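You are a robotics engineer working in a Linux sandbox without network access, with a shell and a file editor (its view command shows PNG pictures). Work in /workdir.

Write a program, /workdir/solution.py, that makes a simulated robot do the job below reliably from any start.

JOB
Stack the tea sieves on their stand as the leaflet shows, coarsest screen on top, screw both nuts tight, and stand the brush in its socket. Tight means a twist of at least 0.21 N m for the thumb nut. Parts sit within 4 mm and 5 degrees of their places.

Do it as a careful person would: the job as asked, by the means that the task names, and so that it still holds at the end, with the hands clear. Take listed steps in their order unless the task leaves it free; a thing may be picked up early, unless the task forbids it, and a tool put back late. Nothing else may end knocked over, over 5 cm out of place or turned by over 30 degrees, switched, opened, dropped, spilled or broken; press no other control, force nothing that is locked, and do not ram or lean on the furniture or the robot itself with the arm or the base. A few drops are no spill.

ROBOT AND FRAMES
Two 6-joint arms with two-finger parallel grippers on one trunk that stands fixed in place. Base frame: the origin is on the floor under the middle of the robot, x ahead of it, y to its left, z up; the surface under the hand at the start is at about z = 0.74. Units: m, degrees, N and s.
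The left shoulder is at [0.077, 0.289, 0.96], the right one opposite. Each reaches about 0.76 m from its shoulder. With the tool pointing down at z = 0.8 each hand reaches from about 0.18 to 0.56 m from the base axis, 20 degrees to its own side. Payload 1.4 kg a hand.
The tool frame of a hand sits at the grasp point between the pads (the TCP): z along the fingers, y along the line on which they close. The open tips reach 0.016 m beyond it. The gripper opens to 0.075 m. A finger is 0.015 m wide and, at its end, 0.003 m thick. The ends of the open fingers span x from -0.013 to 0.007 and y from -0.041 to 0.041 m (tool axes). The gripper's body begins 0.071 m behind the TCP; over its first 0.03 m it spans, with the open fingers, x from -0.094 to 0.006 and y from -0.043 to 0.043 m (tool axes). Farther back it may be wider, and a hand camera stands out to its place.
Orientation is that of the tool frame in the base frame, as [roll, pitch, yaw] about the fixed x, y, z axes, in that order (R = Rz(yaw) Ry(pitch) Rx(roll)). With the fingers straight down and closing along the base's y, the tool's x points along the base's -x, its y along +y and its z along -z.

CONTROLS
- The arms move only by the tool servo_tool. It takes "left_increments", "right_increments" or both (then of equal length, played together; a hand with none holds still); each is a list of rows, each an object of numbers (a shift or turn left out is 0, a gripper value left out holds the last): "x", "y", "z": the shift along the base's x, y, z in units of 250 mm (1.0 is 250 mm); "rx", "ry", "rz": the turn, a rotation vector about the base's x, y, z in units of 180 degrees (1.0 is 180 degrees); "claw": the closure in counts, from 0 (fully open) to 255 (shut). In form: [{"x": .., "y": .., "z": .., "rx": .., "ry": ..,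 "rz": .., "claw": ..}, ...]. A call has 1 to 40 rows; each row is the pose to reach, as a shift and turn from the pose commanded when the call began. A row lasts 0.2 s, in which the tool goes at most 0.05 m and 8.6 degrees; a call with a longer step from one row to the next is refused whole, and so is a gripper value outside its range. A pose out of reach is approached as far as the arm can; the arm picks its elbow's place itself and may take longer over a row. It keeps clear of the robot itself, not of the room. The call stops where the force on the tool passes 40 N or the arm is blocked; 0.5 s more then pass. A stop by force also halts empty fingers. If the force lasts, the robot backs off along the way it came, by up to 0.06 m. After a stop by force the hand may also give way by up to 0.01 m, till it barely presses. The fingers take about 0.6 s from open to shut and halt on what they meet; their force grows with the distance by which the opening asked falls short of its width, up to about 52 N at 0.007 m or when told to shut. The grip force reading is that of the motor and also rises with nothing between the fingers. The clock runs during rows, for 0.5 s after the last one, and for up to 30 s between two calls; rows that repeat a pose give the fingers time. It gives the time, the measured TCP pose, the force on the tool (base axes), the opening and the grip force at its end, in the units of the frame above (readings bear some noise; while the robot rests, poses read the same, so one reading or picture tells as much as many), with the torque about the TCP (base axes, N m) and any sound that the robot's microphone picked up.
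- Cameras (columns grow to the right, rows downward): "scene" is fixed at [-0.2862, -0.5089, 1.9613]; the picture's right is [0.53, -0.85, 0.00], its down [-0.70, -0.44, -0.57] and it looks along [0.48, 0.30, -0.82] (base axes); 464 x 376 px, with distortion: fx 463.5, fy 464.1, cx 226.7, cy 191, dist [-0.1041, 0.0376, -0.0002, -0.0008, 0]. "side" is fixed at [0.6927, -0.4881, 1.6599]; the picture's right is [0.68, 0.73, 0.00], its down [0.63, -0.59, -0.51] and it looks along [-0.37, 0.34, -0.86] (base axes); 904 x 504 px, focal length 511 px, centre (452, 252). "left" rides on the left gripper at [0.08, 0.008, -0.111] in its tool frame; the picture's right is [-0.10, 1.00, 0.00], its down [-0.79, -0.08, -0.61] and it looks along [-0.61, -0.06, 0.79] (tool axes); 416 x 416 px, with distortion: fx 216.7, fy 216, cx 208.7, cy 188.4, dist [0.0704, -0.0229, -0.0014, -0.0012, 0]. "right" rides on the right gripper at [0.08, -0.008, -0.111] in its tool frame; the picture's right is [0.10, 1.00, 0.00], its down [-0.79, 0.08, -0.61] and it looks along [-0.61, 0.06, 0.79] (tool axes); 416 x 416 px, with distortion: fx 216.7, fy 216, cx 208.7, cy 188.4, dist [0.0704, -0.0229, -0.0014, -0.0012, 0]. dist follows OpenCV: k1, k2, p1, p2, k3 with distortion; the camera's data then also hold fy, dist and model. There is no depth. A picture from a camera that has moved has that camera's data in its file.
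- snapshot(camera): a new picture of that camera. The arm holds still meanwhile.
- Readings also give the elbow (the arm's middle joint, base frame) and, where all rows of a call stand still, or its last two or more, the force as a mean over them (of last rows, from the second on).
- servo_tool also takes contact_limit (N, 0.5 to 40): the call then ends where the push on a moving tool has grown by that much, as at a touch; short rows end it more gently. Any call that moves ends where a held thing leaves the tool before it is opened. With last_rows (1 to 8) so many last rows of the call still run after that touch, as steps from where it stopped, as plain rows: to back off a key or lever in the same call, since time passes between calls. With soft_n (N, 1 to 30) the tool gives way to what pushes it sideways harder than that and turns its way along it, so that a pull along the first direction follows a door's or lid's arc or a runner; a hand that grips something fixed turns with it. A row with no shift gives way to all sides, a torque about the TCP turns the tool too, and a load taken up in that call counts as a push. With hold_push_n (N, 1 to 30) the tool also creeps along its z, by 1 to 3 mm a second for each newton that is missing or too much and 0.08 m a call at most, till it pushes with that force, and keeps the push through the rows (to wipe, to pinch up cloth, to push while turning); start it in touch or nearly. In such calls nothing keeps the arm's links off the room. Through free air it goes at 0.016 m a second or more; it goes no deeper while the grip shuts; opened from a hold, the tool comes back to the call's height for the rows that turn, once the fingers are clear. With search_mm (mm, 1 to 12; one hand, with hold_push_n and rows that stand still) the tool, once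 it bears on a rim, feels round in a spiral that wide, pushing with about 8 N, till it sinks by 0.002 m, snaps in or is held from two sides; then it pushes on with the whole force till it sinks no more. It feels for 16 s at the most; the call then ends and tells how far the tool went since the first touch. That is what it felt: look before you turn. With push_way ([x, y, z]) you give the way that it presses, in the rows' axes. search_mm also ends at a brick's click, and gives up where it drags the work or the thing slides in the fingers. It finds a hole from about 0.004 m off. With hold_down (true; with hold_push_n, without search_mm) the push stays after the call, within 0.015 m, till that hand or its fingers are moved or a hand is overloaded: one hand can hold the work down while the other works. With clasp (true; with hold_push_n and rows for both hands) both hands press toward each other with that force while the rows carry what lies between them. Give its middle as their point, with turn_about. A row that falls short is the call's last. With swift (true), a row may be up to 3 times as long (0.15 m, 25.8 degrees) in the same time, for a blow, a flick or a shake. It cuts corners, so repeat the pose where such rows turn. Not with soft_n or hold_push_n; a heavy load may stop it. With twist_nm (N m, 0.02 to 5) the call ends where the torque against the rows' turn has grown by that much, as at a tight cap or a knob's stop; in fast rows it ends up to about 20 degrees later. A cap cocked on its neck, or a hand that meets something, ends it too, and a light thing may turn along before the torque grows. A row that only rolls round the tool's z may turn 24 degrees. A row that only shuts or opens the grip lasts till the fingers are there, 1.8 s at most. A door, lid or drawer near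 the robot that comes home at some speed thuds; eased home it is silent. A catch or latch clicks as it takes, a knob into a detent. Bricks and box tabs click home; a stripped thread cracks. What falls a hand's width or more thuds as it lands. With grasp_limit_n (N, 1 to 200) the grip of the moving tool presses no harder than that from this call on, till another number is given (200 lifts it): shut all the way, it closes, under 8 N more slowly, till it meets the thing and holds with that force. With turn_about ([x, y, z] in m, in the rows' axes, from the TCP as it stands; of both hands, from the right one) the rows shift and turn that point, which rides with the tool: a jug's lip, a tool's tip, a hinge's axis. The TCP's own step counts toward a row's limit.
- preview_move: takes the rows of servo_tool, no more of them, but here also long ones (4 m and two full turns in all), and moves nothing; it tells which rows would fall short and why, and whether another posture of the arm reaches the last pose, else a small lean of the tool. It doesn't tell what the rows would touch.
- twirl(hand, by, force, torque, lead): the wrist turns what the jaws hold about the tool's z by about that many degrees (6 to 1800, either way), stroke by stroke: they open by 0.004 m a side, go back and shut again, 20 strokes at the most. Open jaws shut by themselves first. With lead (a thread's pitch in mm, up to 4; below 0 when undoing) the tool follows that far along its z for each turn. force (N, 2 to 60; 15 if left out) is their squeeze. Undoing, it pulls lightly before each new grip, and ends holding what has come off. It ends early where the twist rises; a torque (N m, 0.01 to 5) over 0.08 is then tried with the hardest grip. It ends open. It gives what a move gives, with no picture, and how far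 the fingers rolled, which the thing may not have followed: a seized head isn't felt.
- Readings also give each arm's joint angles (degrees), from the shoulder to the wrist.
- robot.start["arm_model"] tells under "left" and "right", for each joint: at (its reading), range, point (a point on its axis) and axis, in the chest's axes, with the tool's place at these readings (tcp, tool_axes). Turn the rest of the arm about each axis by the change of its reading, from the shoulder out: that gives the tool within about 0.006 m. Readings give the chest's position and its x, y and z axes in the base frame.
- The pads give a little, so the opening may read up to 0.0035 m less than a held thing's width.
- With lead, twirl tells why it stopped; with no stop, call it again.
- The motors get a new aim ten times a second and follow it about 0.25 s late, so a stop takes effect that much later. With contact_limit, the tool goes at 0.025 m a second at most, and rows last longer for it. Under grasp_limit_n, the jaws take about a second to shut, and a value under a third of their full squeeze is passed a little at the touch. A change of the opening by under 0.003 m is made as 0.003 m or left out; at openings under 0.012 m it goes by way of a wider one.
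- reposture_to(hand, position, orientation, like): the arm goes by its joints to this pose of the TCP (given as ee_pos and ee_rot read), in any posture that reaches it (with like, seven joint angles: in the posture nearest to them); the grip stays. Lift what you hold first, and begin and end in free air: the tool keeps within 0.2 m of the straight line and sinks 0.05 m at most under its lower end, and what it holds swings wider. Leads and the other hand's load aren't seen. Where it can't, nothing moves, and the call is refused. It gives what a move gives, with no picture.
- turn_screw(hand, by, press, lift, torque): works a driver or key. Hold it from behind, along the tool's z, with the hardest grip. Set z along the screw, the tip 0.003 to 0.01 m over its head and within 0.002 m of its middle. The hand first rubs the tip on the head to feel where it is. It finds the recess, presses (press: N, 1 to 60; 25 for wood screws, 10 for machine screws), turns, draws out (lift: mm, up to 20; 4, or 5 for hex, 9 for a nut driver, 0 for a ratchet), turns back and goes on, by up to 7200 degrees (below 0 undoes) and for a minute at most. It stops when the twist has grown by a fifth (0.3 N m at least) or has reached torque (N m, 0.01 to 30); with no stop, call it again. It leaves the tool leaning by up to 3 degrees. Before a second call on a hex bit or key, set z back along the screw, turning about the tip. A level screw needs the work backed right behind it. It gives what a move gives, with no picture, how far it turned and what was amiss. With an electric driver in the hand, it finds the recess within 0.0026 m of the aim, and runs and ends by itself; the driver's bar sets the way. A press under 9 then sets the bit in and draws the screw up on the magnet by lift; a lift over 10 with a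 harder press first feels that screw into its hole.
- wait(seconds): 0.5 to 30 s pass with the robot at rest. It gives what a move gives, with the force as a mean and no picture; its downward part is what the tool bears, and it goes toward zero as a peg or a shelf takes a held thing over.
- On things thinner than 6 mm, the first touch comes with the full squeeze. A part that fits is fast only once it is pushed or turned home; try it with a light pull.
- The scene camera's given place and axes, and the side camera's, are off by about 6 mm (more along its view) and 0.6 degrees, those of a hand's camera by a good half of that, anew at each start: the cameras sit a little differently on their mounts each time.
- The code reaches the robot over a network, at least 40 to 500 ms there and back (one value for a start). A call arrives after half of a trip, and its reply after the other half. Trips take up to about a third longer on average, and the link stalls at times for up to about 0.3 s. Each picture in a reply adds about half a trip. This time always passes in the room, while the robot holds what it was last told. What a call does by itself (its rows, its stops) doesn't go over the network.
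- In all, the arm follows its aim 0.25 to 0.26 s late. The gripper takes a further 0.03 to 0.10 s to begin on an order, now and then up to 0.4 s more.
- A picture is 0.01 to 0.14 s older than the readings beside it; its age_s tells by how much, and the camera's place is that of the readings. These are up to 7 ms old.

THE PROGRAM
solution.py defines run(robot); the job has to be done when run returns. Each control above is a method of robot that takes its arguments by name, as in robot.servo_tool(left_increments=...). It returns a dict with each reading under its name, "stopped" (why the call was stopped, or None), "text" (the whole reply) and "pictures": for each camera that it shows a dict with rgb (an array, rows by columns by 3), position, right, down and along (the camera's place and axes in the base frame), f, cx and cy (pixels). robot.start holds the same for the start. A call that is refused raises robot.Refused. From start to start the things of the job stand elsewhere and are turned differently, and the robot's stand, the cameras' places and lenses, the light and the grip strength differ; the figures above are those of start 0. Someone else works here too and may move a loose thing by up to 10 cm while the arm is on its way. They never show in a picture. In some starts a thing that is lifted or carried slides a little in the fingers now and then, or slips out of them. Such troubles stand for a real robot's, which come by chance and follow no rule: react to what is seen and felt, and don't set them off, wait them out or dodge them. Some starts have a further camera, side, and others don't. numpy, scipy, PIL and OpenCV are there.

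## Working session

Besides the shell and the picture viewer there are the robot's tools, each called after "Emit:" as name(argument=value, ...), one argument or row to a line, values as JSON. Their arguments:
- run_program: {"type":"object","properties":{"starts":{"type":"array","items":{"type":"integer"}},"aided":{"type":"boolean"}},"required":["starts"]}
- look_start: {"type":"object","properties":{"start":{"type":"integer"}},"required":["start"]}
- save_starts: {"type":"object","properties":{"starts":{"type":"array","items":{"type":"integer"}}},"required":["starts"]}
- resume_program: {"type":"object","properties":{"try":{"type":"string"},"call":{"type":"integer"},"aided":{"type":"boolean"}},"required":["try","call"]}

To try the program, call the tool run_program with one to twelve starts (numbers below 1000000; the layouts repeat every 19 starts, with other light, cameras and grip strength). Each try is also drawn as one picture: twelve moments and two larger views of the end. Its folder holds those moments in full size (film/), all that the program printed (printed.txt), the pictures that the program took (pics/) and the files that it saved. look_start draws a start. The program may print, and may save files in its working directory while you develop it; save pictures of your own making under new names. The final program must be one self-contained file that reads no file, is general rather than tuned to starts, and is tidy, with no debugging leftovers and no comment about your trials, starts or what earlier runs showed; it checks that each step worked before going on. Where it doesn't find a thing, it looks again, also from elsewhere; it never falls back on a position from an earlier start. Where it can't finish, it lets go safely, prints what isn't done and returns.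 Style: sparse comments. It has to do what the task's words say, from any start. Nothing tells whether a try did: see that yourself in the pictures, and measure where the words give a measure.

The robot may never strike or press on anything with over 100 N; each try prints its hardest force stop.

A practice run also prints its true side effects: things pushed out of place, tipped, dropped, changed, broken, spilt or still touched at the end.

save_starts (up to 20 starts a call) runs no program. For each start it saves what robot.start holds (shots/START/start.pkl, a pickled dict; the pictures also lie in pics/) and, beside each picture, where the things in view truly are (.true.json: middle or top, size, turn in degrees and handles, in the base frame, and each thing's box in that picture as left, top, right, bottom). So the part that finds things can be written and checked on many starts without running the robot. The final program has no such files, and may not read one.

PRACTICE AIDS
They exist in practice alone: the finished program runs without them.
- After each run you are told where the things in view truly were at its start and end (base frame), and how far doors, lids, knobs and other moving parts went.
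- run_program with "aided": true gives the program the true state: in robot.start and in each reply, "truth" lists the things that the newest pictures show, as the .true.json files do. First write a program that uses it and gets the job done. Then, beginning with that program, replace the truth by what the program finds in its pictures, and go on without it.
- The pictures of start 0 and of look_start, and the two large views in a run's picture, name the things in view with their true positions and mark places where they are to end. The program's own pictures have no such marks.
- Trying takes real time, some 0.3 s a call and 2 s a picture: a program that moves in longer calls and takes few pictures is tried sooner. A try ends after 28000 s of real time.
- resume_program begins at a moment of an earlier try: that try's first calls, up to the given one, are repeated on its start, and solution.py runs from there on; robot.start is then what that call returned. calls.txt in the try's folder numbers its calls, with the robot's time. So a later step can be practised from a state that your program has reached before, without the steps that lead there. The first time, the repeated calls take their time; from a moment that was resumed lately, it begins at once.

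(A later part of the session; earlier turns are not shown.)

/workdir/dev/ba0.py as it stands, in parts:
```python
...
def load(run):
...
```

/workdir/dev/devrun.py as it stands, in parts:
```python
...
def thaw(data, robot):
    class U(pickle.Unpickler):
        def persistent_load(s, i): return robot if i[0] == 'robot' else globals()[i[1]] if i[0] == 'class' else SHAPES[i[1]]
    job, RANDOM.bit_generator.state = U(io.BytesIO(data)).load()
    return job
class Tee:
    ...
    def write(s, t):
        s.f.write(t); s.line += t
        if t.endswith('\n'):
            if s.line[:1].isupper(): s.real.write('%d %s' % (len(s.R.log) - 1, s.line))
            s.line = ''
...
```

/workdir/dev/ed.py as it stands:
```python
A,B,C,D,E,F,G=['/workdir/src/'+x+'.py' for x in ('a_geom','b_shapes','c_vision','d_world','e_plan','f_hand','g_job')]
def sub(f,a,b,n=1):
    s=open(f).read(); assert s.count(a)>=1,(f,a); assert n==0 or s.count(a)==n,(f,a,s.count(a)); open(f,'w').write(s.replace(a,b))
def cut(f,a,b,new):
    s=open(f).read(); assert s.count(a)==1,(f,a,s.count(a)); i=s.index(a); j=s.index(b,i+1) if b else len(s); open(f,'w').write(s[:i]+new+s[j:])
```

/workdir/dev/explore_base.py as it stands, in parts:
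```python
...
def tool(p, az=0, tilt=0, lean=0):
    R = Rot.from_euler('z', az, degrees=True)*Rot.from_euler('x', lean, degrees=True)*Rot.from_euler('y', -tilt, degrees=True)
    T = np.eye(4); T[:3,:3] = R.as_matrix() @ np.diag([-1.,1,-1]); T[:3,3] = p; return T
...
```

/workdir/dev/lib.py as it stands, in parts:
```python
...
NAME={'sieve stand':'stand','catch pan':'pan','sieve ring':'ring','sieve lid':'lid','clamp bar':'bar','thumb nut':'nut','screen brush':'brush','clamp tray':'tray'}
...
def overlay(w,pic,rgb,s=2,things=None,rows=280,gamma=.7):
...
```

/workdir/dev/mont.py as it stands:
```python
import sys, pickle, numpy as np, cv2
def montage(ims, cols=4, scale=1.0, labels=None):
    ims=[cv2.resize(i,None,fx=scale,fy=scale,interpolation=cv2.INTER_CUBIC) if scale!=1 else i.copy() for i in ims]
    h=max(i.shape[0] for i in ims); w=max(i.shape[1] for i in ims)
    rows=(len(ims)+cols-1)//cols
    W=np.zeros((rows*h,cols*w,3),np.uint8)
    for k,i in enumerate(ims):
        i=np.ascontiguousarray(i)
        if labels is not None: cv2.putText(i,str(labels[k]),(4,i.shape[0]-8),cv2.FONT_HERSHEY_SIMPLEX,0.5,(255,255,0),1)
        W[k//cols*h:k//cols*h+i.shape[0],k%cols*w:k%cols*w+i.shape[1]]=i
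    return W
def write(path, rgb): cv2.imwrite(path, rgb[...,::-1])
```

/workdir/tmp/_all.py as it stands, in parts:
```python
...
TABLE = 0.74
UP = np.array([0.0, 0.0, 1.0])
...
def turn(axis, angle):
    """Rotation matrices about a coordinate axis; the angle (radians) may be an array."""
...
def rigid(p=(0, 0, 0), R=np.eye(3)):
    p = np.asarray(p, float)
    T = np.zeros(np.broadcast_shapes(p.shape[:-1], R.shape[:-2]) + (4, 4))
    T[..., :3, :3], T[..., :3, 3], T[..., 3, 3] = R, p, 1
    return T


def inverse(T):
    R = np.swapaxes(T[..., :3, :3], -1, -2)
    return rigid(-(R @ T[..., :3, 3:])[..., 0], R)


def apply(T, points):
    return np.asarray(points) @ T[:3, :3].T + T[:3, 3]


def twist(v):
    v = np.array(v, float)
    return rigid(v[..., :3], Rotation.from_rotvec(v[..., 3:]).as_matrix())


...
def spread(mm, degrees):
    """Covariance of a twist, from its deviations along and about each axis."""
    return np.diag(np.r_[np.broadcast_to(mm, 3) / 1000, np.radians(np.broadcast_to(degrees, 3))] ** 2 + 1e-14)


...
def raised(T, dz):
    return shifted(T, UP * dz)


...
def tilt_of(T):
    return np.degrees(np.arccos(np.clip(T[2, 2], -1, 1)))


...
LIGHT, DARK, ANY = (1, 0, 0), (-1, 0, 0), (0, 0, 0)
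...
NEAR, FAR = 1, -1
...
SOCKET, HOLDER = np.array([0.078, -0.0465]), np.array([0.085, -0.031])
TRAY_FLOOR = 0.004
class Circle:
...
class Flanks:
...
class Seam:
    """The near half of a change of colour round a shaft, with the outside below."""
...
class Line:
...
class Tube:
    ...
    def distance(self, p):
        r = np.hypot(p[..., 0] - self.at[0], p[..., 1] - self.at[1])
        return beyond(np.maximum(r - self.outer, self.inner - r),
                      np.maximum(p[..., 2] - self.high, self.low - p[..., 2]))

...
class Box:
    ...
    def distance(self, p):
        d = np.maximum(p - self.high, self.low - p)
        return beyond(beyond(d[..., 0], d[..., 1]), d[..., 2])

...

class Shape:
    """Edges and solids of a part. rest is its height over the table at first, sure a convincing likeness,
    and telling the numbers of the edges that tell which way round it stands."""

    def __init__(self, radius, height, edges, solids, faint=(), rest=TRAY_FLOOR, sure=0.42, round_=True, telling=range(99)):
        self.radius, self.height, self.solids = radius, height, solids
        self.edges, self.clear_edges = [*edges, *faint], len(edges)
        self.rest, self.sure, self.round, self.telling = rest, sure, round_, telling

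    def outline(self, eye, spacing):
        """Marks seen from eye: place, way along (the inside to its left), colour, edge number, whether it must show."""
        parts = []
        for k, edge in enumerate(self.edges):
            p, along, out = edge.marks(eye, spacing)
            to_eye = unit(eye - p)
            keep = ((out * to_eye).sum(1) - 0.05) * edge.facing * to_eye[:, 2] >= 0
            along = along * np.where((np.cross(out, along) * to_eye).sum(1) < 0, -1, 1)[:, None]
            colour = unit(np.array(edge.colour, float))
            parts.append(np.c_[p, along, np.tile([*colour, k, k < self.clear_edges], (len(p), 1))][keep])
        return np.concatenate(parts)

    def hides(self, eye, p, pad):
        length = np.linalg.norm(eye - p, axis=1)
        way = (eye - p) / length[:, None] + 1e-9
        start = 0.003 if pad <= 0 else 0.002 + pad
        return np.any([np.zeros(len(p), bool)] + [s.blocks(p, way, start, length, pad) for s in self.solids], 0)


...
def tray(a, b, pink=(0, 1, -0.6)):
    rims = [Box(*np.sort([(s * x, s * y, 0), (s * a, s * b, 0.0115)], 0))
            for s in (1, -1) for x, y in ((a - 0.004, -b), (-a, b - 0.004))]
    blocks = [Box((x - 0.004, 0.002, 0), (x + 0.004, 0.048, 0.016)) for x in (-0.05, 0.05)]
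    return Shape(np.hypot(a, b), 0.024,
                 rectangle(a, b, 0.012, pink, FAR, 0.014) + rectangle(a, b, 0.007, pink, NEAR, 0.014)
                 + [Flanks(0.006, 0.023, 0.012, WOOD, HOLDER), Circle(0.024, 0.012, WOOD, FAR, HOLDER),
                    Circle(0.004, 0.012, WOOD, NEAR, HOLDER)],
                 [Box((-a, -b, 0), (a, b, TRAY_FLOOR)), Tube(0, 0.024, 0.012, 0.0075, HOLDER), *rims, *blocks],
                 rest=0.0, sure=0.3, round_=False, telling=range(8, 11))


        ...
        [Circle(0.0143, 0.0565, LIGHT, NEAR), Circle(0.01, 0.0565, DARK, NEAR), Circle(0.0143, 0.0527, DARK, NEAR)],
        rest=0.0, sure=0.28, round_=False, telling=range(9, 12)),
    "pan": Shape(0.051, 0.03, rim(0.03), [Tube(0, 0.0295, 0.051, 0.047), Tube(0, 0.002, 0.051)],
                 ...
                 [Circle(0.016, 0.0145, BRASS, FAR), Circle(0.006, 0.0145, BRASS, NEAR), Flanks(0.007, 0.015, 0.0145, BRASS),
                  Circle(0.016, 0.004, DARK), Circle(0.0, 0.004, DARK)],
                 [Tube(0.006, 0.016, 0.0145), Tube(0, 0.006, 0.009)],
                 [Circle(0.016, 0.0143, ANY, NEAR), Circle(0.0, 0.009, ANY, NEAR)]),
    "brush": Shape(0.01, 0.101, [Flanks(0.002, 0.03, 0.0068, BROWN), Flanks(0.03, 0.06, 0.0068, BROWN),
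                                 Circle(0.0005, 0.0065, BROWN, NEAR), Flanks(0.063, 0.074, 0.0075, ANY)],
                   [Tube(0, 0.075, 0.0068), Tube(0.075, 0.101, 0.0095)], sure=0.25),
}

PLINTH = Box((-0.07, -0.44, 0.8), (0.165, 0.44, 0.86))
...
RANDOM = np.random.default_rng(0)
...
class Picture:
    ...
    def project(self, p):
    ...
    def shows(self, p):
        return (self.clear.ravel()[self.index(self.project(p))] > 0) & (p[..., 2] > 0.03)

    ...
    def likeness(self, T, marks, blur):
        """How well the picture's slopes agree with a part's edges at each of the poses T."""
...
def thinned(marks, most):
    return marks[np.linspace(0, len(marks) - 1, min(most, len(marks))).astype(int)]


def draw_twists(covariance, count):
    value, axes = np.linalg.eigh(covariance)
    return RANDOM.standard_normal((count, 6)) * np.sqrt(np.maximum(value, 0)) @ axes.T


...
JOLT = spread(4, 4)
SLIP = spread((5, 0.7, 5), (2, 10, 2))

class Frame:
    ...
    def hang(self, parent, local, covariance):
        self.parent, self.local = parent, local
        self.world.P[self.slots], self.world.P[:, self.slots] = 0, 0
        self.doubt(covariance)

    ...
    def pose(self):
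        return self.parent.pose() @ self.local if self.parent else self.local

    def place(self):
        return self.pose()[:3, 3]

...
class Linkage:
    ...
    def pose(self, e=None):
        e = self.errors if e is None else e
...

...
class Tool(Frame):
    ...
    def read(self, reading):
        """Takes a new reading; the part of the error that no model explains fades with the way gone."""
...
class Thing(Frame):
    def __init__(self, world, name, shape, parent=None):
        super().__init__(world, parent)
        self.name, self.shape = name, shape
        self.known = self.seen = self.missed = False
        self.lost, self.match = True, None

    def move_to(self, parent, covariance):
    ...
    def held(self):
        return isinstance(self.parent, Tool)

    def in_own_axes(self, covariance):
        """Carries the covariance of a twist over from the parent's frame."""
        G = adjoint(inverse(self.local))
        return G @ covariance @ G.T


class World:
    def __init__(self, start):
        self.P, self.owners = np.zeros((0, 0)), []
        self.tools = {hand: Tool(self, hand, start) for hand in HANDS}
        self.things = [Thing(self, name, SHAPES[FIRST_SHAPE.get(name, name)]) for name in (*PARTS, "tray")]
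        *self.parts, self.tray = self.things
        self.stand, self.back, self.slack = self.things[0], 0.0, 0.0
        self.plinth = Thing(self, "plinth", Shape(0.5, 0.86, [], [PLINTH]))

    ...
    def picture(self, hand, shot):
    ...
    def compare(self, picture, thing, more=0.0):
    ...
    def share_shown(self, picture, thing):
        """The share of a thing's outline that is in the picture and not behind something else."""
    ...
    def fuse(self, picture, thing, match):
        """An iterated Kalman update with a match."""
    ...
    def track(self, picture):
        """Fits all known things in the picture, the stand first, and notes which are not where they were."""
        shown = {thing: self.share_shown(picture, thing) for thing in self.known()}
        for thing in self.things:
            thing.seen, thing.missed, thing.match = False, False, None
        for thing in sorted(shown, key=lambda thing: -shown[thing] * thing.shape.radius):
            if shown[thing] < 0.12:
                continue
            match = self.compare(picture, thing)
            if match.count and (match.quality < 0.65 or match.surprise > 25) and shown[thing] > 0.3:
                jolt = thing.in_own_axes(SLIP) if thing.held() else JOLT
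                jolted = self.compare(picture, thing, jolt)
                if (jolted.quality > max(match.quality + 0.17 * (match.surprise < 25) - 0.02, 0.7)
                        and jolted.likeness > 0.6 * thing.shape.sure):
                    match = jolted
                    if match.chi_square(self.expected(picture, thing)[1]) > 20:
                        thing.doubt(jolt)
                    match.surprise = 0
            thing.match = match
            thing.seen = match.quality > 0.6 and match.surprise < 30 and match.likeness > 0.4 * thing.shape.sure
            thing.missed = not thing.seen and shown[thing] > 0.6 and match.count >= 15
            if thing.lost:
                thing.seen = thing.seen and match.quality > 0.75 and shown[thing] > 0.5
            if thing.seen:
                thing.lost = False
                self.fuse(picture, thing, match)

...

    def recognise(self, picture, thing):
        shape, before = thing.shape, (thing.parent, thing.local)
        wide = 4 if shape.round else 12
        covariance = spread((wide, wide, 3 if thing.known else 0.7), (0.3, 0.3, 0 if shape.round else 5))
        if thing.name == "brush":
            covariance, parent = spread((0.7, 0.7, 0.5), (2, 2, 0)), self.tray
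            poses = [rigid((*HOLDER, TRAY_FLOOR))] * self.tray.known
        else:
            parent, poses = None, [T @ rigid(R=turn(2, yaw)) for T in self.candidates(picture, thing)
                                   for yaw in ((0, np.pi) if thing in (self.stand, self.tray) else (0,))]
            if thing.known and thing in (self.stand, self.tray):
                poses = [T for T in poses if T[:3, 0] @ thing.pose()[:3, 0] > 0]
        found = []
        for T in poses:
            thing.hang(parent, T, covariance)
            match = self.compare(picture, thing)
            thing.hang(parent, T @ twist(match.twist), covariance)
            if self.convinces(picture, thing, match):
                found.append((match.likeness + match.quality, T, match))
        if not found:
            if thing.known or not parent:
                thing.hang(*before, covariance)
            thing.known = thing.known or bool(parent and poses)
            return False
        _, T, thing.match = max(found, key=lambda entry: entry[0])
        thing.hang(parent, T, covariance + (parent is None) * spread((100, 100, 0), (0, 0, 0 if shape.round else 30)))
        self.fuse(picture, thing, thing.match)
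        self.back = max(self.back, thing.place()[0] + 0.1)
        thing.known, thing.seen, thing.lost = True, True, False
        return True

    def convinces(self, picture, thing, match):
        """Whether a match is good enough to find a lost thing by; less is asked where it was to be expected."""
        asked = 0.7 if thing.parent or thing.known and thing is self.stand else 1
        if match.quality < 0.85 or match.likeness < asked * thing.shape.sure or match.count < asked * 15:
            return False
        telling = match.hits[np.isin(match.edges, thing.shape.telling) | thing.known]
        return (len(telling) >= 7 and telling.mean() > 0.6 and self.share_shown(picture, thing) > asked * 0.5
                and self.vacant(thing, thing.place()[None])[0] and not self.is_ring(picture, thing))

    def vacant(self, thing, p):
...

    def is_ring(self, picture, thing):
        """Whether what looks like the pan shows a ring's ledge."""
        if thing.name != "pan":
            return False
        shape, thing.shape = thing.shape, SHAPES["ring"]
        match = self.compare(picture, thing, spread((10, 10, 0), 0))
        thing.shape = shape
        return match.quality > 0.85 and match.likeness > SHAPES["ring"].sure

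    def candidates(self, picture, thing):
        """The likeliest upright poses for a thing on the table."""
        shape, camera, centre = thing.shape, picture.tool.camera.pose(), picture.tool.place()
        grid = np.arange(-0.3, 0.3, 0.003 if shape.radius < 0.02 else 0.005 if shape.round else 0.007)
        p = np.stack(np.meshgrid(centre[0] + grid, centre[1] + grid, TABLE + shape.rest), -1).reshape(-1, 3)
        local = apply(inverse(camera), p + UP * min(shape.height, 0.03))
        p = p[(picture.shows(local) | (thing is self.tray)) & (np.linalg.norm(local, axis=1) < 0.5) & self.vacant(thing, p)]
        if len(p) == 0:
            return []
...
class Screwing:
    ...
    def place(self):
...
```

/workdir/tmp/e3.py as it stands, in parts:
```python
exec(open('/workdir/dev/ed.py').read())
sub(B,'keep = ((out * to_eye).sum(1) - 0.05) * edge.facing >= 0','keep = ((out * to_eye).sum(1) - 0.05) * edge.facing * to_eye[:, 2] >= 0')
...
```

View /workdir/tmp/a.png

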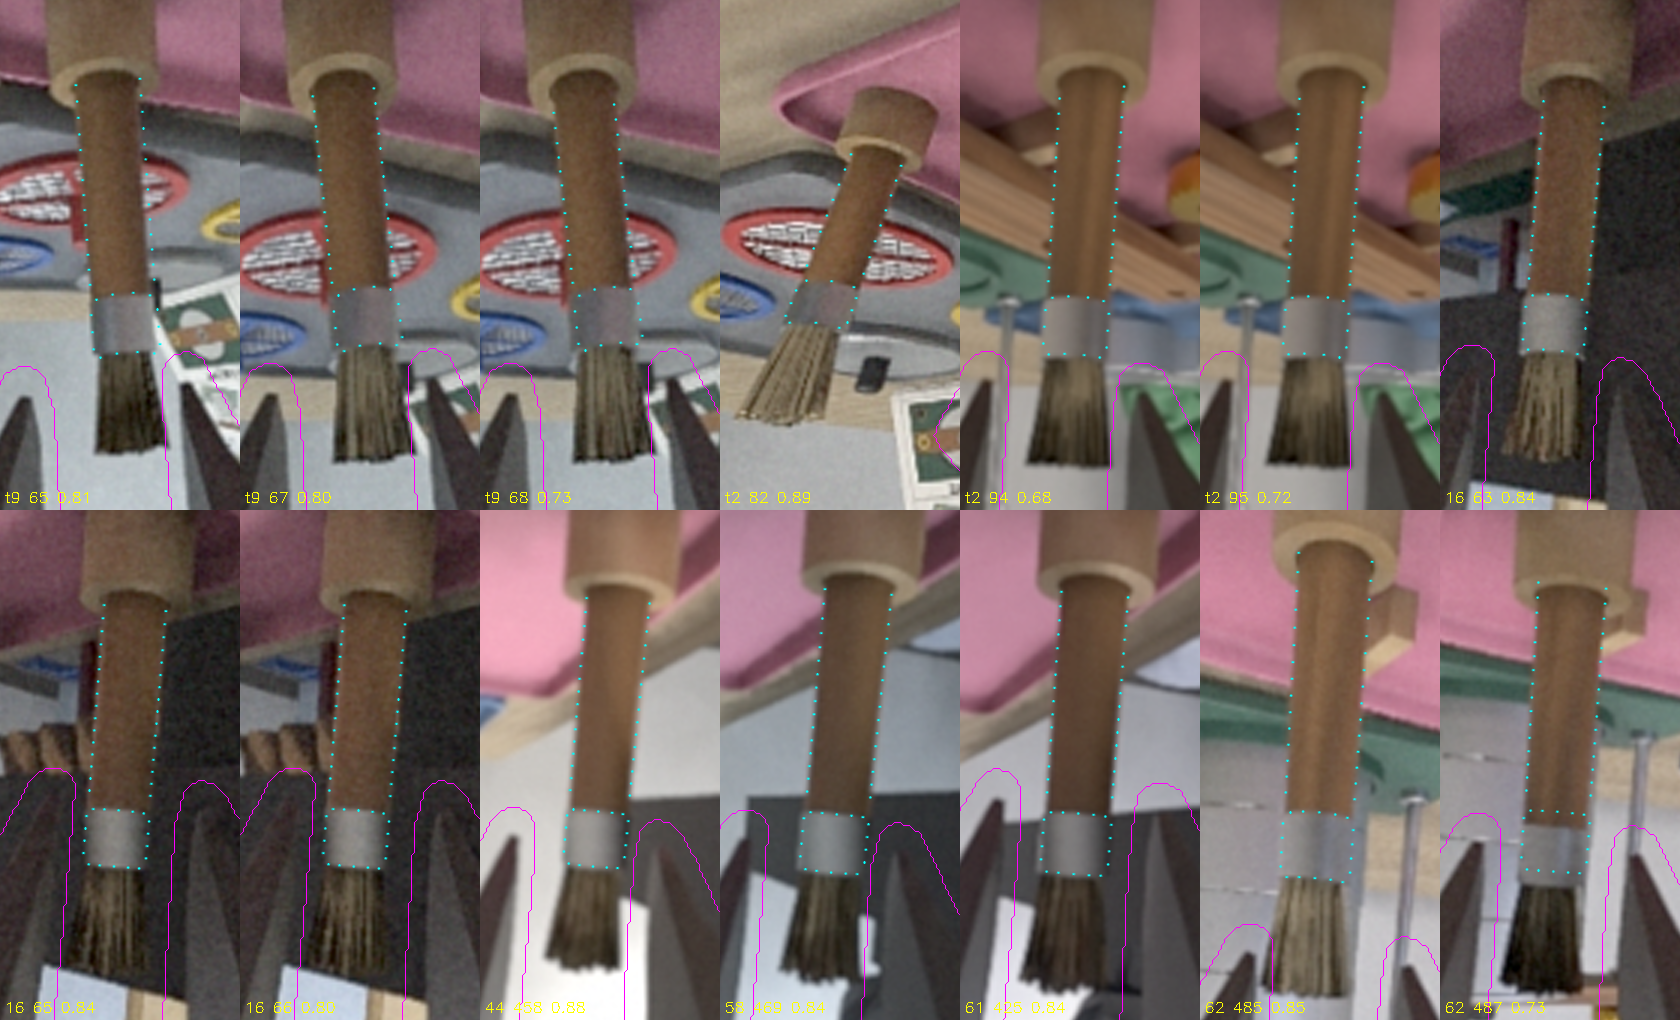

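```bash
cd /workdir && python3 - <<'EOF'
exec(open('/workdir/dev/ed.py').read())
cut(B,'    "brush": Shape(0.01','}\n\nPLINTH','''    "brush": Shape(0.01, 0.101,
                   [Flanks(0.002, 0.03, 0.0069, ANY), Flanks(0.03, 0.063, 0.0069, ANY), Circle(0.0005, 0.0066, ANY, NEAR),
                    Flanks(0.066, 0.076, 0.0072, ANY), Seam(0.065, 0.0071, (0.2, -0.4, -1)), Seam(0.077, 0.0071, (-1, 0, 1))],
                   [Tube(0, 0.077, 0.0068), Tube(0.077, 0.101, 0.0085)], sure=0.33, tumbles=(0, 80, 88, 90, 92, 100)),
''')
cut(B,'class Shape:','    def outline(','''class Shape:
    """Edges and solids of a part. rest is its height over the table at first, sure a convincing likeness, telling the
    numbers of the edges that tell which way round it stands, and tumbles the tilts at which it may land after a fall."""

    def __init__(self, radius, height, edges, solids, faint=(), rest=TRAY_FLOOR, sure=0.42, round_=True, telling=range(99),
                 tumbles=(0, 0, 10, 20, 32)):
        self.radius, self.height, self.solids = radius, height, solids
        self.edges, self.clear_edges = [*edges, *faint], len(edges)
        self.rest, self.sure, self.round, self.telling, self.tumbles = rest, sure, round_, telling, tumbles

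    def tipped(self, tilt):
        """The part tipped over on its length or, if it isn't round, its width, with its middle above the origin."""
        T = rigid(R=turn(int(self.round), np.radians(tilt))) @ rigid(-UP * self.height / 2)
        return raised(T, 100 - min(solid.distance(apply(inverse(T), -100 * UP)) for solid in self.solids))

''')
sub(B,"rest=0.0, sure=0.3, round_=False, telling=range(8, 11))","rest=0.0, sure=0.3, round_=False, telling=range(8, 11), tumbles=())")
sub(B,"rest=0.0, sure=0.28, round_=False, telling=range(9, 12)),","rest=0.0, sure=0.28, round_=False, telling=range(9, 12), tumbles=()),")
sub(B,"Circle(0.0, 0.009, ANY, NEAR)]),","Circle(0.0, 0.009, ANY, NEAR)], tumbles=(0, 25, 47, 47, 90, 90, 150, 180)),")

sub(C,'''def draw_twists(''','''def likenesses(picture, shape, poses, blur):
    """The likeness of a part at many poses in the camera's frame; a part that isn't round is judged by its top."""
    eyes, views = inverse(poses)[:, :3, 3], np.zeros(len(poses))
    if shape.round:
        poses = poses @ rigid(R=turn(2, np.arctan2(eyes[:, 1], eyes[:, 0])))
        eyes = np.c_[np.hypot(eyes[:, 0], eyes[:, 1]), views, eyes[:, 2]]
        views = np.rint(np.arctan2(eyes[:, 0], eyes[:, 2] - shape.height / 2) / 0.2)
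    score = np.zeros(len(poses))
    for view in np.unique(views):
        if shape.round:
            eye = np.median(eyes[views == view], 0)
            marks = shape.outline(eye, 0.003)
            marks = marks[~shape.hides(eye, marks[:, :3], -0.0004) & (marks[:, 10] > 0)]
        else:
            marks = Shape(0, 0, [Line(e.a, e.b, e.out, e.colour) for e in shape.edges[:4]], []).outline(UP, 0.005)
        for part in np.array_split(np.flatnonzero(views == view), np.sum(views == view) // 4000 + 1) if len(marks) > 12 else ():
            score[part] = picture.likeness(poses[part], thinned(marks, 48), blur)
    return score


def draw_twists(''')

sub(D,"        self.known = self.seen = self.missed = False\n        self.lost, self.match = True, None\n",
      "        self.known = self.seen = False\n        self.lost, self.match, self.seats = True, None, []\n")
sub(D,"            thing.seen, thing.missed, thing.match = False, False, None\n","            thing.seen, thing.match = False, None\n")
sub(D,"            thing.missed = not thing.seen and shown[thing] > 0.6 and match.count >= 15\n","")
sub(D,"""        self.plinth = Thing(""","""        self.parts[-1].seats.append((self.tray, rigid((*HOLDER, TRAY_FLOOR))))
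        self.plinth = Thing(""")
sub(D,"SLIP = spread(","SEATED_PLAY = spread((0.7, 0.7, 0.5), (2, 2, 0))\nSLIP = spread(")
sub(D,'''    def in_own_axes(''','''    def middle(self):
        return apply(self.pose(), UP * self.shape.height / 2)

    def may_have_fallen(self):
        return self.known and bool(self.shape.tumbles)

    def in_own_axes(''')
cut(D,"    def recognise(self, picture, thing):","    def is_ring(",'''    def recognise(self, picture, thing):
        shape, before = thing.shape, (thing.parent, thing.local)
        wide, spin = (4, 0) if shape.round else (12, 5)
        free = JOLT if thing.may_have_fallen() else spread((wide, wide, 0.7), (0.3, 0.3, spin))
        guesses = [(parent, local, SEATED_PLAY) for parent, local in thing.seats if parent.known]
        for T in self.candidates(picture, thing) if thing.known or not thing.seats else ():
            turned = [T] if shape.tumbles else [T, T @ rigid(R=turn(2, np.pi))]
            if thing.known and not shape.tumbles:
                turned = [max(turned, key=lambda T: T[:3, 0] @ thing.pose()[:3, 0])]
            guesses += [(None, T, free) for T in turned]
        found = []
        for parent, T, covariance in guesses:
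            thing.hang(parent, T, covariance)
            match = self.compare(picture, thing)
            thing.hang(parent, T @ twist(match.twist), covariance)
            if self.convinces(picture, thing, match):
                found.append((match.likeness + match.quality + 0.05 * bool(parent), parent, T, covariance, match))
        if not found:
            expected = not thing.known and thing.seats and guesses
            thing.hang(*(guesses[0] if expected else (*before, free)))
            thing.known = thing.known or bool(expected)
            return False
        _, parent, T, covariance, thing.match = max(found, key=lambda entry: entry[0])
        anywhere = spread((100, 100, 0), (0, 0, 6 * spin)) + thing.may_have_fallen() * spread(4, 4)
        thing.hang(parent, T, covariance + (parent is None) * anywhere)
        self.fuse(picture, thing, thing.match)
        self.back = max(self.back, thing.place()[0] + 0.1)
        thing.known, thing.seen, thing.lost = True, True, False
        return True

    def convinces(self, picture, thing, match):
        """Whether a match is good enough to find a lost thing by; less is asked where it was to be expected."""
        asked = 0.7 if thing.parent or thing.known and thing is self.stand else 1
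        if match.quality < 0.85 or match.likeness < asked * thing.shape.sure or match.count < asked * 15:
            return False
        telling = match.hits[np.isin(match.edges, thing.shape.telling) | thing.known]
        at_seat = any(np.linalg.norm((parent.pose() @ local - thing.pose())[:3, 3]) < 0.025 for parent, local in thing.seats)
        return (len(telling) >= 7 and telling.mean() > 0.6 and self.share_shown(picture, thing) > asked * 0.5
                and (at_seat or self.vacant(thing, thing.middle()[None])[0]) and not self.is_ring(picture, thing))

    def vacant(self, thing, p):
        """Whether a thing can have its middle at points p without lying in another part."""
        clear = np.ones(len(p), bool)
        for other in self.parts:
            if not other.lost and thing is not self.tray:
                local = apply(inverse(other.pose()), p - UP * (min(thing.shape.height / 2, 0.05 - 0.043 * thing.known) - 0.005))
                solid = Tube(-0.01, other.shape.height - 0.012, other.shape.radius) if other.shape.round else other.shape.solids[0]
                clear &= solid.distance(local) > 0.002
        return clear

    def levels(self, p):
        """The heights of the highest known things under points."""
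        z = np.full(len(p), TABLE)
        for other in self.things:
            for solid in other.shape.solids if not other.lost else ():
                top = np.ravel(solid.high)[-1]
                under = solid.distance(apply(inverse(other.pose()), p) * (1, 1, 0) + UP * top) < 0.005
                z[under] = np.maximum(z[under], other.place()[2] + top)
        return z

''')
cut(D,"    def candidates(self, picture, thing):",None,'''    def guesses(self, picture, thing):
        """Poses all over the picture: upright on the table, or in any way and on anything if the thing may have fallen."""
        shape, fallen, centre = thing.shape, thing.may_have_fallen(), picture.tool.place()
        grid = np.arange(-0.3, 0.3, 0.003 if shape.radius < 0.02 else 0.005 if shape.round else 0.007)
        p = np.stack(np.meshgrid(centre[0] + grid, centre[1] + grid, TABLE + shape.rest), -1).reshape(-1, 3)
        if fallen:
            high = np.c_[p[:, :2], self.levels(p)]
            p = np.r_[p, high[high[:, 2] > p[:, 2] + 0.004]]
        local = apply(inverse(picture.tool.camera.pose()), p + UP * min(shape.height, 0.03))
        p = p[(picture.shows(local) | (thing is self.tray)) & (np.linalg.norm(local, axis=1) < 0.5 - 0.08 * fallen)]
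        p = np.repeat(p[self.vacant(thing, p + UP * min(shape.height / 2, 0.05 - 0.043 * thing.known))], (1 if shape.round else 3) * (1 + 7 * fallen), 0)
        ways = np.array([shape.tipped(tilt) for tilt in (shape.tumbles if fallen else (0,))])
        poses = rigid(p, turn(2, RANDOM.uniform(0, 2 * np.pi, len(p)))) @ ways[RANDOM.integers(len(ways), size=len(p))]
        askew = [parent.pose() @ local @ rigid(UP * 0.005) @ twist(draw_twists(spread(6, 8), 2000)) for parent, local in thing.seats]
        return np.concatenate([poses, *askew])

    def candidates(self, picture, thing):
        """The likeliest poses for a thing, sifted from coarse to fine."""
        shape, fallen, poses, best = thing.shape, thing.may_have_fallen(), self.guesses(picture, thing), []
        size = max(shape.radius, shape.height / 2 * shape.round)
        freedom = np.array([1, 1, fallen, fallen, fallen, not shape.round]) * np.repeat([1, 1.5 / size], 3)
        for blur, keep, jitter in ((2.5 if shape.round else 5, 25, 0.003), (2.5, 10, 0.002), (1.5, 7, 0.001), (1, 7, 0)):
            if len(poses) == 0:
                break
            score = likenesses(picture, shape, inverse(picture.tool.camera.pose()) @ poses, blur)
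            order, groups = np.argsort(-score)[:3000], []
            while len(order) and len(groups) < 6 + 6 * fallen:
                near = np.linalg.norm(poses[order, :2, 3] - poses[order[0], :2, 3], axis=1) < min(size, 0.04)
                near &= poses[order, :3, 2] @ poses[order[0], :3, 2] > 0.85
                groups.append(order[near][:keep])
                order = order[~near]
            best = [poses[group[0]] for group in groups[:4 + 3 * fallen] if score[group[0]] > 0.3 * shape.sure]
            poses = np.repeat(poses[np.concatenate(groups)], 12 + 12 * fallen, 0)
            poses = poses @ twist(RANDOM.standard_normal((len(poses), 6)) * jitter * freedom)
        return best
''')
EOF
cat > dev/k1.py <<'EOF'
"""Recognition of dropped things in run 022."""
exec(open('/workdir/dev/lib.py').read()); exec(open('/workdir/dev/devrun.py').read())
class Replay: pass
ONLY=os.environ.get('T'); IMS=[];LB=[];ok=n=0
for s in [int(a) for a in sys.argv[1:]] or (0,1,2,3,5,8,9,12,16,17):
    LOG,MARKS=pickle.load(open(f'/workdir/runs/022_start{s}/log.pkl','rb'))
    for k,i,cam in pickle.load(open(f'/workdir/runs/022_start{s}/keep.pkl','rb')):
        job=thaw(MARKS[k-1],Replay()); w=job.world; w.slack=0; thing=w.things[i]
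        if ONLY and ONLY not in thing.name: continue
        for t in w.things: t.seats=[]
        w.parts[-1].seats.append((w.tray, rigid((*HOLDER, TRAY_FLOOR))))
        if thing.held(): continue
        thing.lost=True
        r=LOG[k][2]; shot=r['pictures'][cam]; pic=w.picture(cam,shot)
        thing.known=False; w.track(pic); thing.known=True
        last=thing.place()
        t0=time.time(); found=w.recognise(pic,thing); dt=time.time()-t0
        tr=[t for t in r.get('truth',[]) if NAME.get(t['name'],t['name'])==thing.name]
        others=[o.middle() for o in w.parts if o.name==thing.name and o is not thing and not o.lost]
        tr=[t for t in tr if not any(np.linalg.norm(np.array(t['centre'])-o)<.016 for o in others)]
        ref=thing.middle() if found else last
        t=min(tr,key=lambda t:np.linalg.norm(np.array(t['centre'])-ref)) if tr else None
        err=(thing.middle()-t['centre'])*1e3 if t and found else None
        tt=min(t['tilt'],180-t['tilt']) if t and thing.name=='bar' else t and t['tilt']
        good=err is not None and np.linalg.norm(err)<17 and abs(tilt_of(thing.pose())-tt)<12
        n+=1; ok+=good
        print(s,k,thing.name,'OK ' if good else 'WRONG' if found else 'none',*([np.round(err) if t else None,'tilt %.0f'%tilt_of(thing.pose()),'q %.2f l %.2f n %d'%(thing.match.quality,thing.match.likeness,thing.match.count)] if found else []),t and ('T',round(t['centre'][2]*1e3),t['tilt']),'%.1fs'%dt) if not good or os.environ.get('V') else None
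        if not good: IMS.append(overlay(w,pic,shot['rgb'],1,[thing],rows=270)); LB.append(f'{s} {k} {thing.name}')
print(ok,'of',n)
if IMS: write(os.environ.get('OUT','/workdir/tmp/a.png'),montage(IMS[:16],4,1,LB[:16]))
EOF
export OMP_NUM_THREADS=1; (T=nut V=1 python3 dev/k1.py > tmp/k_nut.txt 2>&1 &  T=brush V=1 OUT=tmp/b.png python3 dev/k1.py > tmp/k_brush.txt 2>&1; wait); cat tmp/k_nut.txt tmp/k_brush.txt
```

```text
0 42 nut WRONG [11.  2. -1.] tilt 167 q 1.00 l 0.58 n 32 ('T', 752, 0) 1.5s
0 44 nut WRONG [12. -3.  1.] tilt 171 q 1.00 l 0.61 n 44 ('T', 752, 0) 1.4s
0 59 nut none ('T', 758, 0) 1.4s
0 61 nut WRONG [31. -4. -1.] tilt 4 q 1.00 l 0.44 n 41 ('T', 758, 0) 1.3s
1 51 nut OK  [-10.   4.  -3.] tilt 1 q 1.00 l 0.61 n 39 ('T', 752, 0) 1.3s
1 53 nut WRONG [ 8. -3.  2.] tilt 170 q 1.00 l 0.62 n 43 ('T', 752, 0) 1.4s
1 68 nut none ('T', 752, 0) 1.5s
1 70 nut WRONG [16. -2.  7.] tilt 170 q 0.99 l 0.55 n 33 ('T', 752, 0) 1.4s
2 77 nut WRONG [10.  0.  4.] tilt 169 q 0.99 l 0.54 n 42 ('T', 752, 0) 1.4s
2 79 nut OK  [10.  0.  0.] tilt 2 q 0.87 l 0.55 n 37 ('T', 752, 0) 1.9s
3 42 nut WRONG [-5. -4. -1.] tilt 166 q 1.00 l 0.56 n 31 ('T', 752, 0) 1.7s
3 44 nut WRONG [-7.  2. -4.] tilt 23 q 0.88 l 0.63 n 40 ('T', 752, 0) 1.5s
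3 59 nut OK  [-7.  1. -2.] tilt 3 q 0.98 l 0.54 n 40 ('T', 752, 0) 1.5s
3 61 nut WRONG [29. -1.  3.] tilt 166 q 1.00 l 0.49 n 31 ('T', 752, 0) 1.4s
5 55 nut OK  [ 2. -4. -2.] tilt 3 q 0.97 l 0.58 n 30 ('T', 752, 0) 1.3s
5 57 nut OK  [ 2. -1. -2.] tilt 2 q 1.00 l 0.59 n 30 ('T', 752, 0) 1.3s
9 43 nut WRONG [-47. -35.   3.] tilt 170 q 1.00 l 0.52 n 25 ('T', 757, 45) 1.2s
9 45 nut OK  [-3.  1. -0.] tilt 47 q 0.96 l 0.46 n 43 ('T', 757, 45) 1.2s
9 60 nut none ('T', 758, 0) 1.3s
9 62 nut none ('T', 758, 0) 1.1s
12 50 nut OK  [-9.  5. -3.] tilt 4 q 0.93 l 0.61 n 38 ('T', 752, 0) 1.3s
12 52 nut WRONG [-6.  3.  3.] tilt 175 q 1.00 l 0.59 n 44 ('T', 752, 0) 1.5s
12 69 nut OK  [-9. -2. -4.] tilt 3 q 0.95 l 0.59 n 37 ('T', 752, 0) 1.5s
12 71 nut WRONG [11. -2. -4.] tilt 167 q 1.00 l 0.55 n 29 ('T', 752, 0) 2.2s
16 50 nut WRONG [ 1. -2. -0.] tilt 164 q 0.90 l 0.64 n 41 ('T', 752, 0) 1.8s
16 52 nut WRONG [12.  8. -0.] tilt 171 q 1.00 l 0.53 n 33 ('T', 752, 0) 1.5s
17 55 nut none ('T', 752, 180) 1.3s
17 57 nut none ('T', 752, 180) 1.4s
17 72 nut OK  [ 8. -0. -3.] tilt 2 q 1.00 l 0.60 n 29 ('T', 752, 0) 1.3s
17 74 nut WRONG [8. 3. 1.] tilt 168 q 1.00 l 0.66 n 44 ('T', 752, 0) 1.3s
9 of 30
0 of 0
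```

```bash
cd /workdir && cat > dev/k2.py <<'EOF'
"""Crops of nuts in run 022."""
exec(open('/workdir/dev/lib.py').read()); exec(open('/workdir/dev/devrun.py').read())
class Replay: pass
IMS=[];LB=[]
for a in sys.argv[1:]:
    s,k=map(int,a.split(':'))
    LOG,MARKS=pickle.load(open(f'/workdir/runs/022_start{s}/log.pkl','rb'))
    r=LOG[k][2]; cam=LOG[k][1]['camera']; job=thaw(MARKS[max(m for m in MARKS if m<k)],Replay()); w=job.world
    shot=r['pictures'][cam]; pic=w.picture(cam,shot); w.track(pic)
    T0=[t for t in r['truth'] if t['name']=='sieve stand'] 
    for t in r['truth']:
        if t['name']=='thumb nut':
            c=pic.project(apply(inverse(pic.tool.camera.pose()),np.array(t['centre'])+(.005,0,0))).round().astype(int)
            x,y=np.clip(c,35,380); im=(255*(shot['rgb'][y-35:y+35,x-35:x+35]/255)**.8).astype(np.uint8)
            IMS.append(cv2.resize(im,None,fx=3.4,fy=3.4,interpolation=cv2.INTER_CUBIC)); LB.append(f"{s}:{k} t{t['tilt']} z{t['centre'][2]*1e3:.0f}")
write('/workdir/tmp/a.png',montage(IMS,7,1,LB))
EOF
OMP_NUM_THREADS=1 python3 dev/k2.py 17:55 17:57 17:72 17:74 9:43 9:45 9:60 9:62 0:44 0:59 0:61 1:68 12:52 2:79
```

```text
(no output)
```

View /workdir/tmp/a.png

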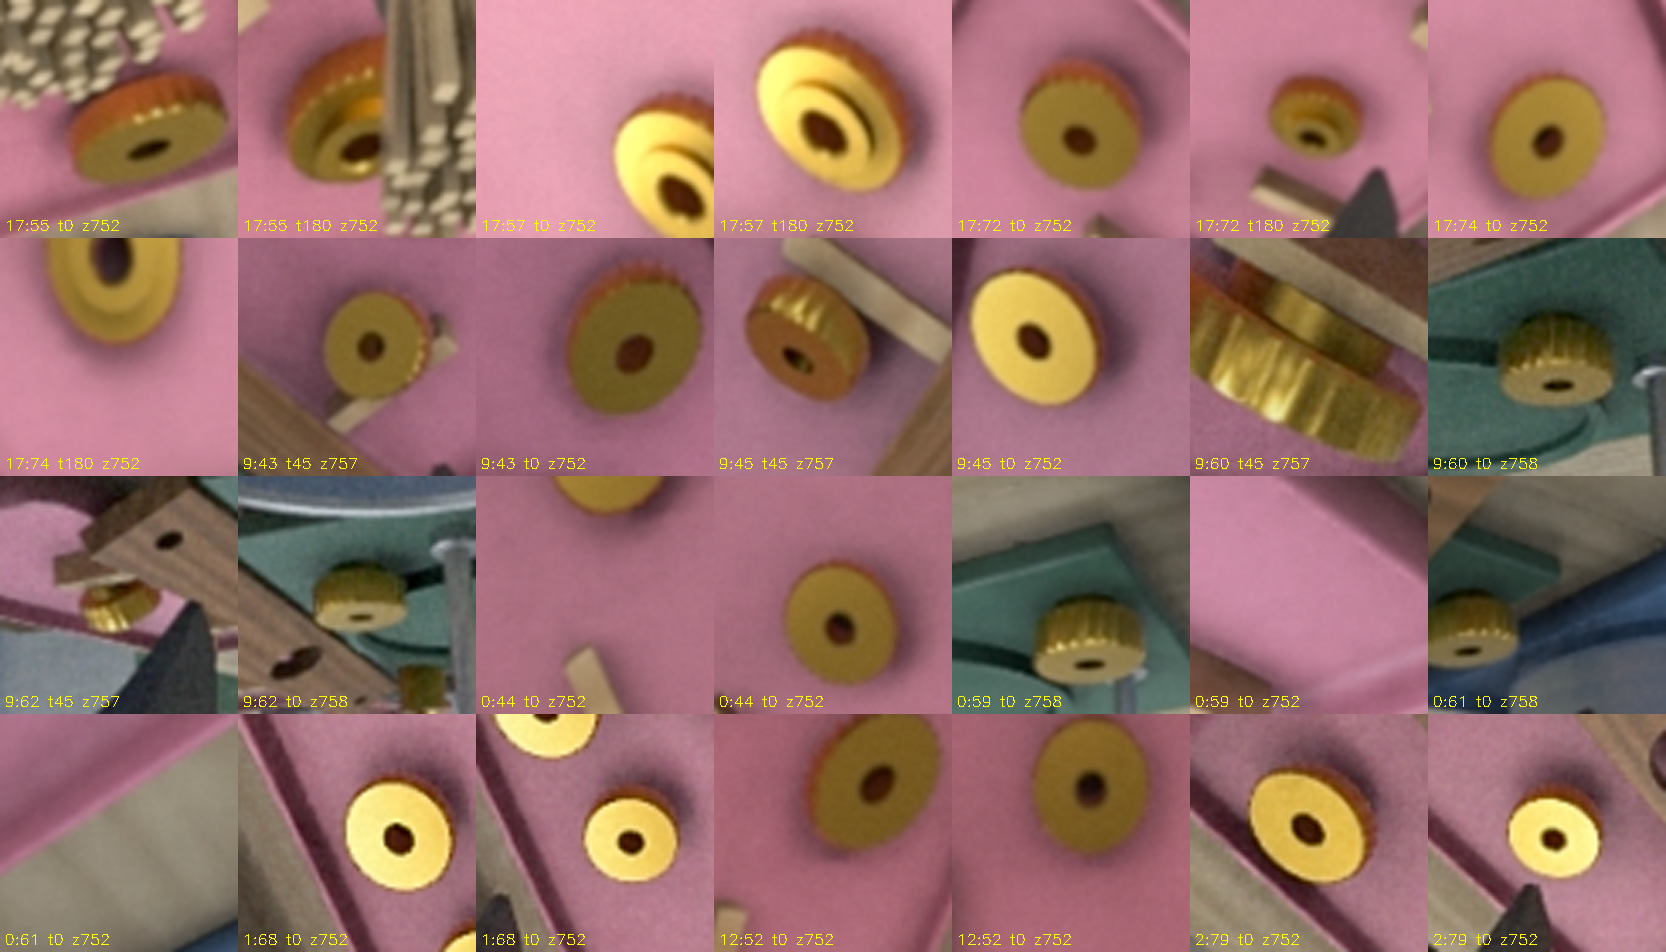

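```bash
cd /workdir && python3 - <<'EOF'
exec(open('/workdir/dev/ed.py').read())
sub(B,"Circle(0.016, 0.004, DARK), Circle(0.0, 0.004, DARK)],","Circle(0.016, 0.004, DARK), Circle(0.0, 0.004, DARK), Circle(0.0, 0.009, LIGHT, FAR)],")
cut(D,"    def vacant(self, thing, p):","    def levels(",'''    def vacant(self, thing, poses):
        """Whether a thing can lie at poses without its foot being in another part."""
        foot = poses[:, :3, 3] + thing.shape.height * poses[:, :3, 2] * (poses[:, 2:3, 2] < 0) + UP * 0.002
        clear = np.ones(len(poses), bool)
        for other in self.parts:
            if not other.lost and thing is not self.tray:
                solid = other.shape.solids[0]
                solid = Tube(-0.01, solid.high, other.shape.radius) if other.shape.round else solid
                clear &= solid.distance(apply(inverse(other.pose()), foot)) > 0.001
        return clear

''')
sub(D,"self.vacant(thing, thing.middle()[None])[0]","self.vacant(thing, thing.pose()[None])[0]")
sub(D,"        p = np.repeat(p[self.vacant(thing, p + UP * min(shape.height / 2, 0.05 - 0.043 * thing.known))], (1 if shape.round else 3) * (1 + 7 * fallen), 0)\n",
      "        p = np.repeat(p, (1 if shape.round else 3) * (8 if fallen else 1), 0)\n")
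sub(D,"return np.concatenate([poses, *askew])","return np.concatenate([poses[self.vacant(thing, poses)], *askew])")
s=open('/workdir/dev/k1.py').read()
s=s.replace("        if thing.held(): continue\n","        if thing.held(): thing.hang(None,rigid((*thing.place()[:2],TABLE)),JOLT)\n")
s=s.replace("        tr=[t for t in tr if not any(np.linalg.norm(np.array(t['centre'])-o)<.016 for o in others)]\n","        tr=[t for t in tr if not any(np.linalg.norm(np.array(t['centre'])-o)<.022 for o in others)]\n")
open('/workdir/dev/k1.py','w').write(s)
EOF
export OMP_NUM_THREADS=1; (T=nut V=1 python3 dev/k1.py > tmp/k_nut.txt 2>&1 &  T=brush V=1 OUT=tmp/b.png python3 dev/k1.py > tmp/k_brush.txt 2>&1; wait); cat tmp/k_nut.txt tmp/k_brush.txt
```

```text
0 42 nut OK  [11.  2. -4.] tilt 1 q 0.98 l 0.56 n 40 ('T', 752, 0) 1.5s
0 44 nut WRONG [11. -2.  2.] tilt 171 q 1.00 l 0.58 n 44 ('T', 752, 0) 1.6s
0 59 nut none ('T', 758, 0) 1.5s
0 61 nut WRONG [29. -6. -0.] tilt 4 q 0.98 l 0.44 n 42 ('T', 758, 0) 1.5s
1 51 nut OK  [-10.   4.  -2.] tilt 3 q 0.95 l 0.62 n 39 ('T', 752, 0) 1.4s
1 53 nut OK  [ 8. -3. -2.] tilt 8 q 0.95 l 0.62 n 41 ('T', 752, 0) 1.5s
1 68 nut none ('T', 752, 0) 1.5s
1 70 nut WRONG [17. -1. -0.] tilt 7 q 1.00 l 0.53 n 42 ('T', 752, 0) 1.5s
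2 77 nut OK  [11. -0. -3.] tilt 1 q 0.98 l 0.53 n 43 ('T', 752, 0) 1.7s
2 79 nut none ('T', 752, 0) 1.6s
3 42 nut OK  [-6. -3. -4.] tilt 5 q 0.90 l 0.55 n 36 ('T', 752, 0) 1.6s
3 44 nut WRONG [-7.  1.  0.] tilt 159 q 0.85 l 0.53 n 46 ('T', 752, 0) 1.5s
3 59 nut OK  [-10.   7.  -7.] tilt 5 q 1.00 l 0.52 n 30 ('T', 752, 0) 1.4s
3 61 nut WRONG [30. -1. -3.] tilt 1 q 1.00 l 0.44 n 35 ('T', 752, 0) 1.4s
5 55 nut OK  [ 2. -4. -1.] tilt 7 q 0.90 l 0.55 n 40 ('T', 752, 0) 1.4s
5 57 nut OK  [ 2. -2. -2.] tilt 2 q 1.00 l 0.59 n 33 ('T', 752, 0) 1.4s
8 41 nut none ('T', 752, 0) 1.1s
8 43 nut none ('T', 752, 0) 1.4s
9 43 nut OK  [-2. -1.  1.] tilt 40 q 0.98 l 0.58 n 41 ('T', 757, 45) 1.3s
9 45 nut OK  [-3.  1. -2.] tilt 47 q 0.86 l 0.46 n 41 ('T', 757, 45) 1.5s
9 60 nut none ('T', 758, 0) 1.4s
9 62 nut none ('T', 758, 0) 1.2s
12 50 nut OK  [-9.  5. -3.] tilt 1 q 0.93 l 0.61 n 39 ('T', 752, 0) 1.4s
12 52 nut WRONG [-5.  4. -2.] tilt 13 q 1.00 l 0.58 n 42 ('T', 752, 0) 1.6s
12 69 nut OK  [-9. -2. -3.] tilt 4 q 0.92 l 0.60 n 37 ('T', 752, 0) 1.3s
12 71 nut OK  [10. -1. -6.] tilt 5 q 1.00 l 0.55 n 30 ('T', 752, 0) 1.4s
16 50 nut none ('T', 752, 0) 1.4s
16 52 nut OK  [13.  8. -6.] tilt 4 q 1.00 l 0.52 n 40 ('T', 752, 0) 1.3s
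17 55 nut none ('T', 752, 180) 1.5s
17 57 nut none ('T', 752, 180) 1.7s
17 72 nut OK  [ 9. -1. -4.] tilt 4 q 0.97 l 0.60 n 31 ('T', 752, 0) 1.5s
17 74 nut OK  [ 9.  4. -4.] tilt 7 q 0.93 l 0.66 n 41 ('T', 752, 0) 1.5s
16 of 32
1 85 brush none ('T', 795, 2) 2.0s
1 87 brush none ('T', 795, 1) 2.0s
3 76 brush none ('T', 757, 93) 1.7s
3 78 brush none ('T', 757, 93) 2.0s
5 71 brush none ('T', 749, 88) 2.0s
5 75 brush none ('T', 749, 88) 2.0s
12 87 brush none ('T', 753, 88) 2.0s
12 89 brush WRONG [ 7.  2. -2.] tilt 110 q 0.96 l 0.42 n 32 ('T', 753, 88) 2.1s
0 of 8
```

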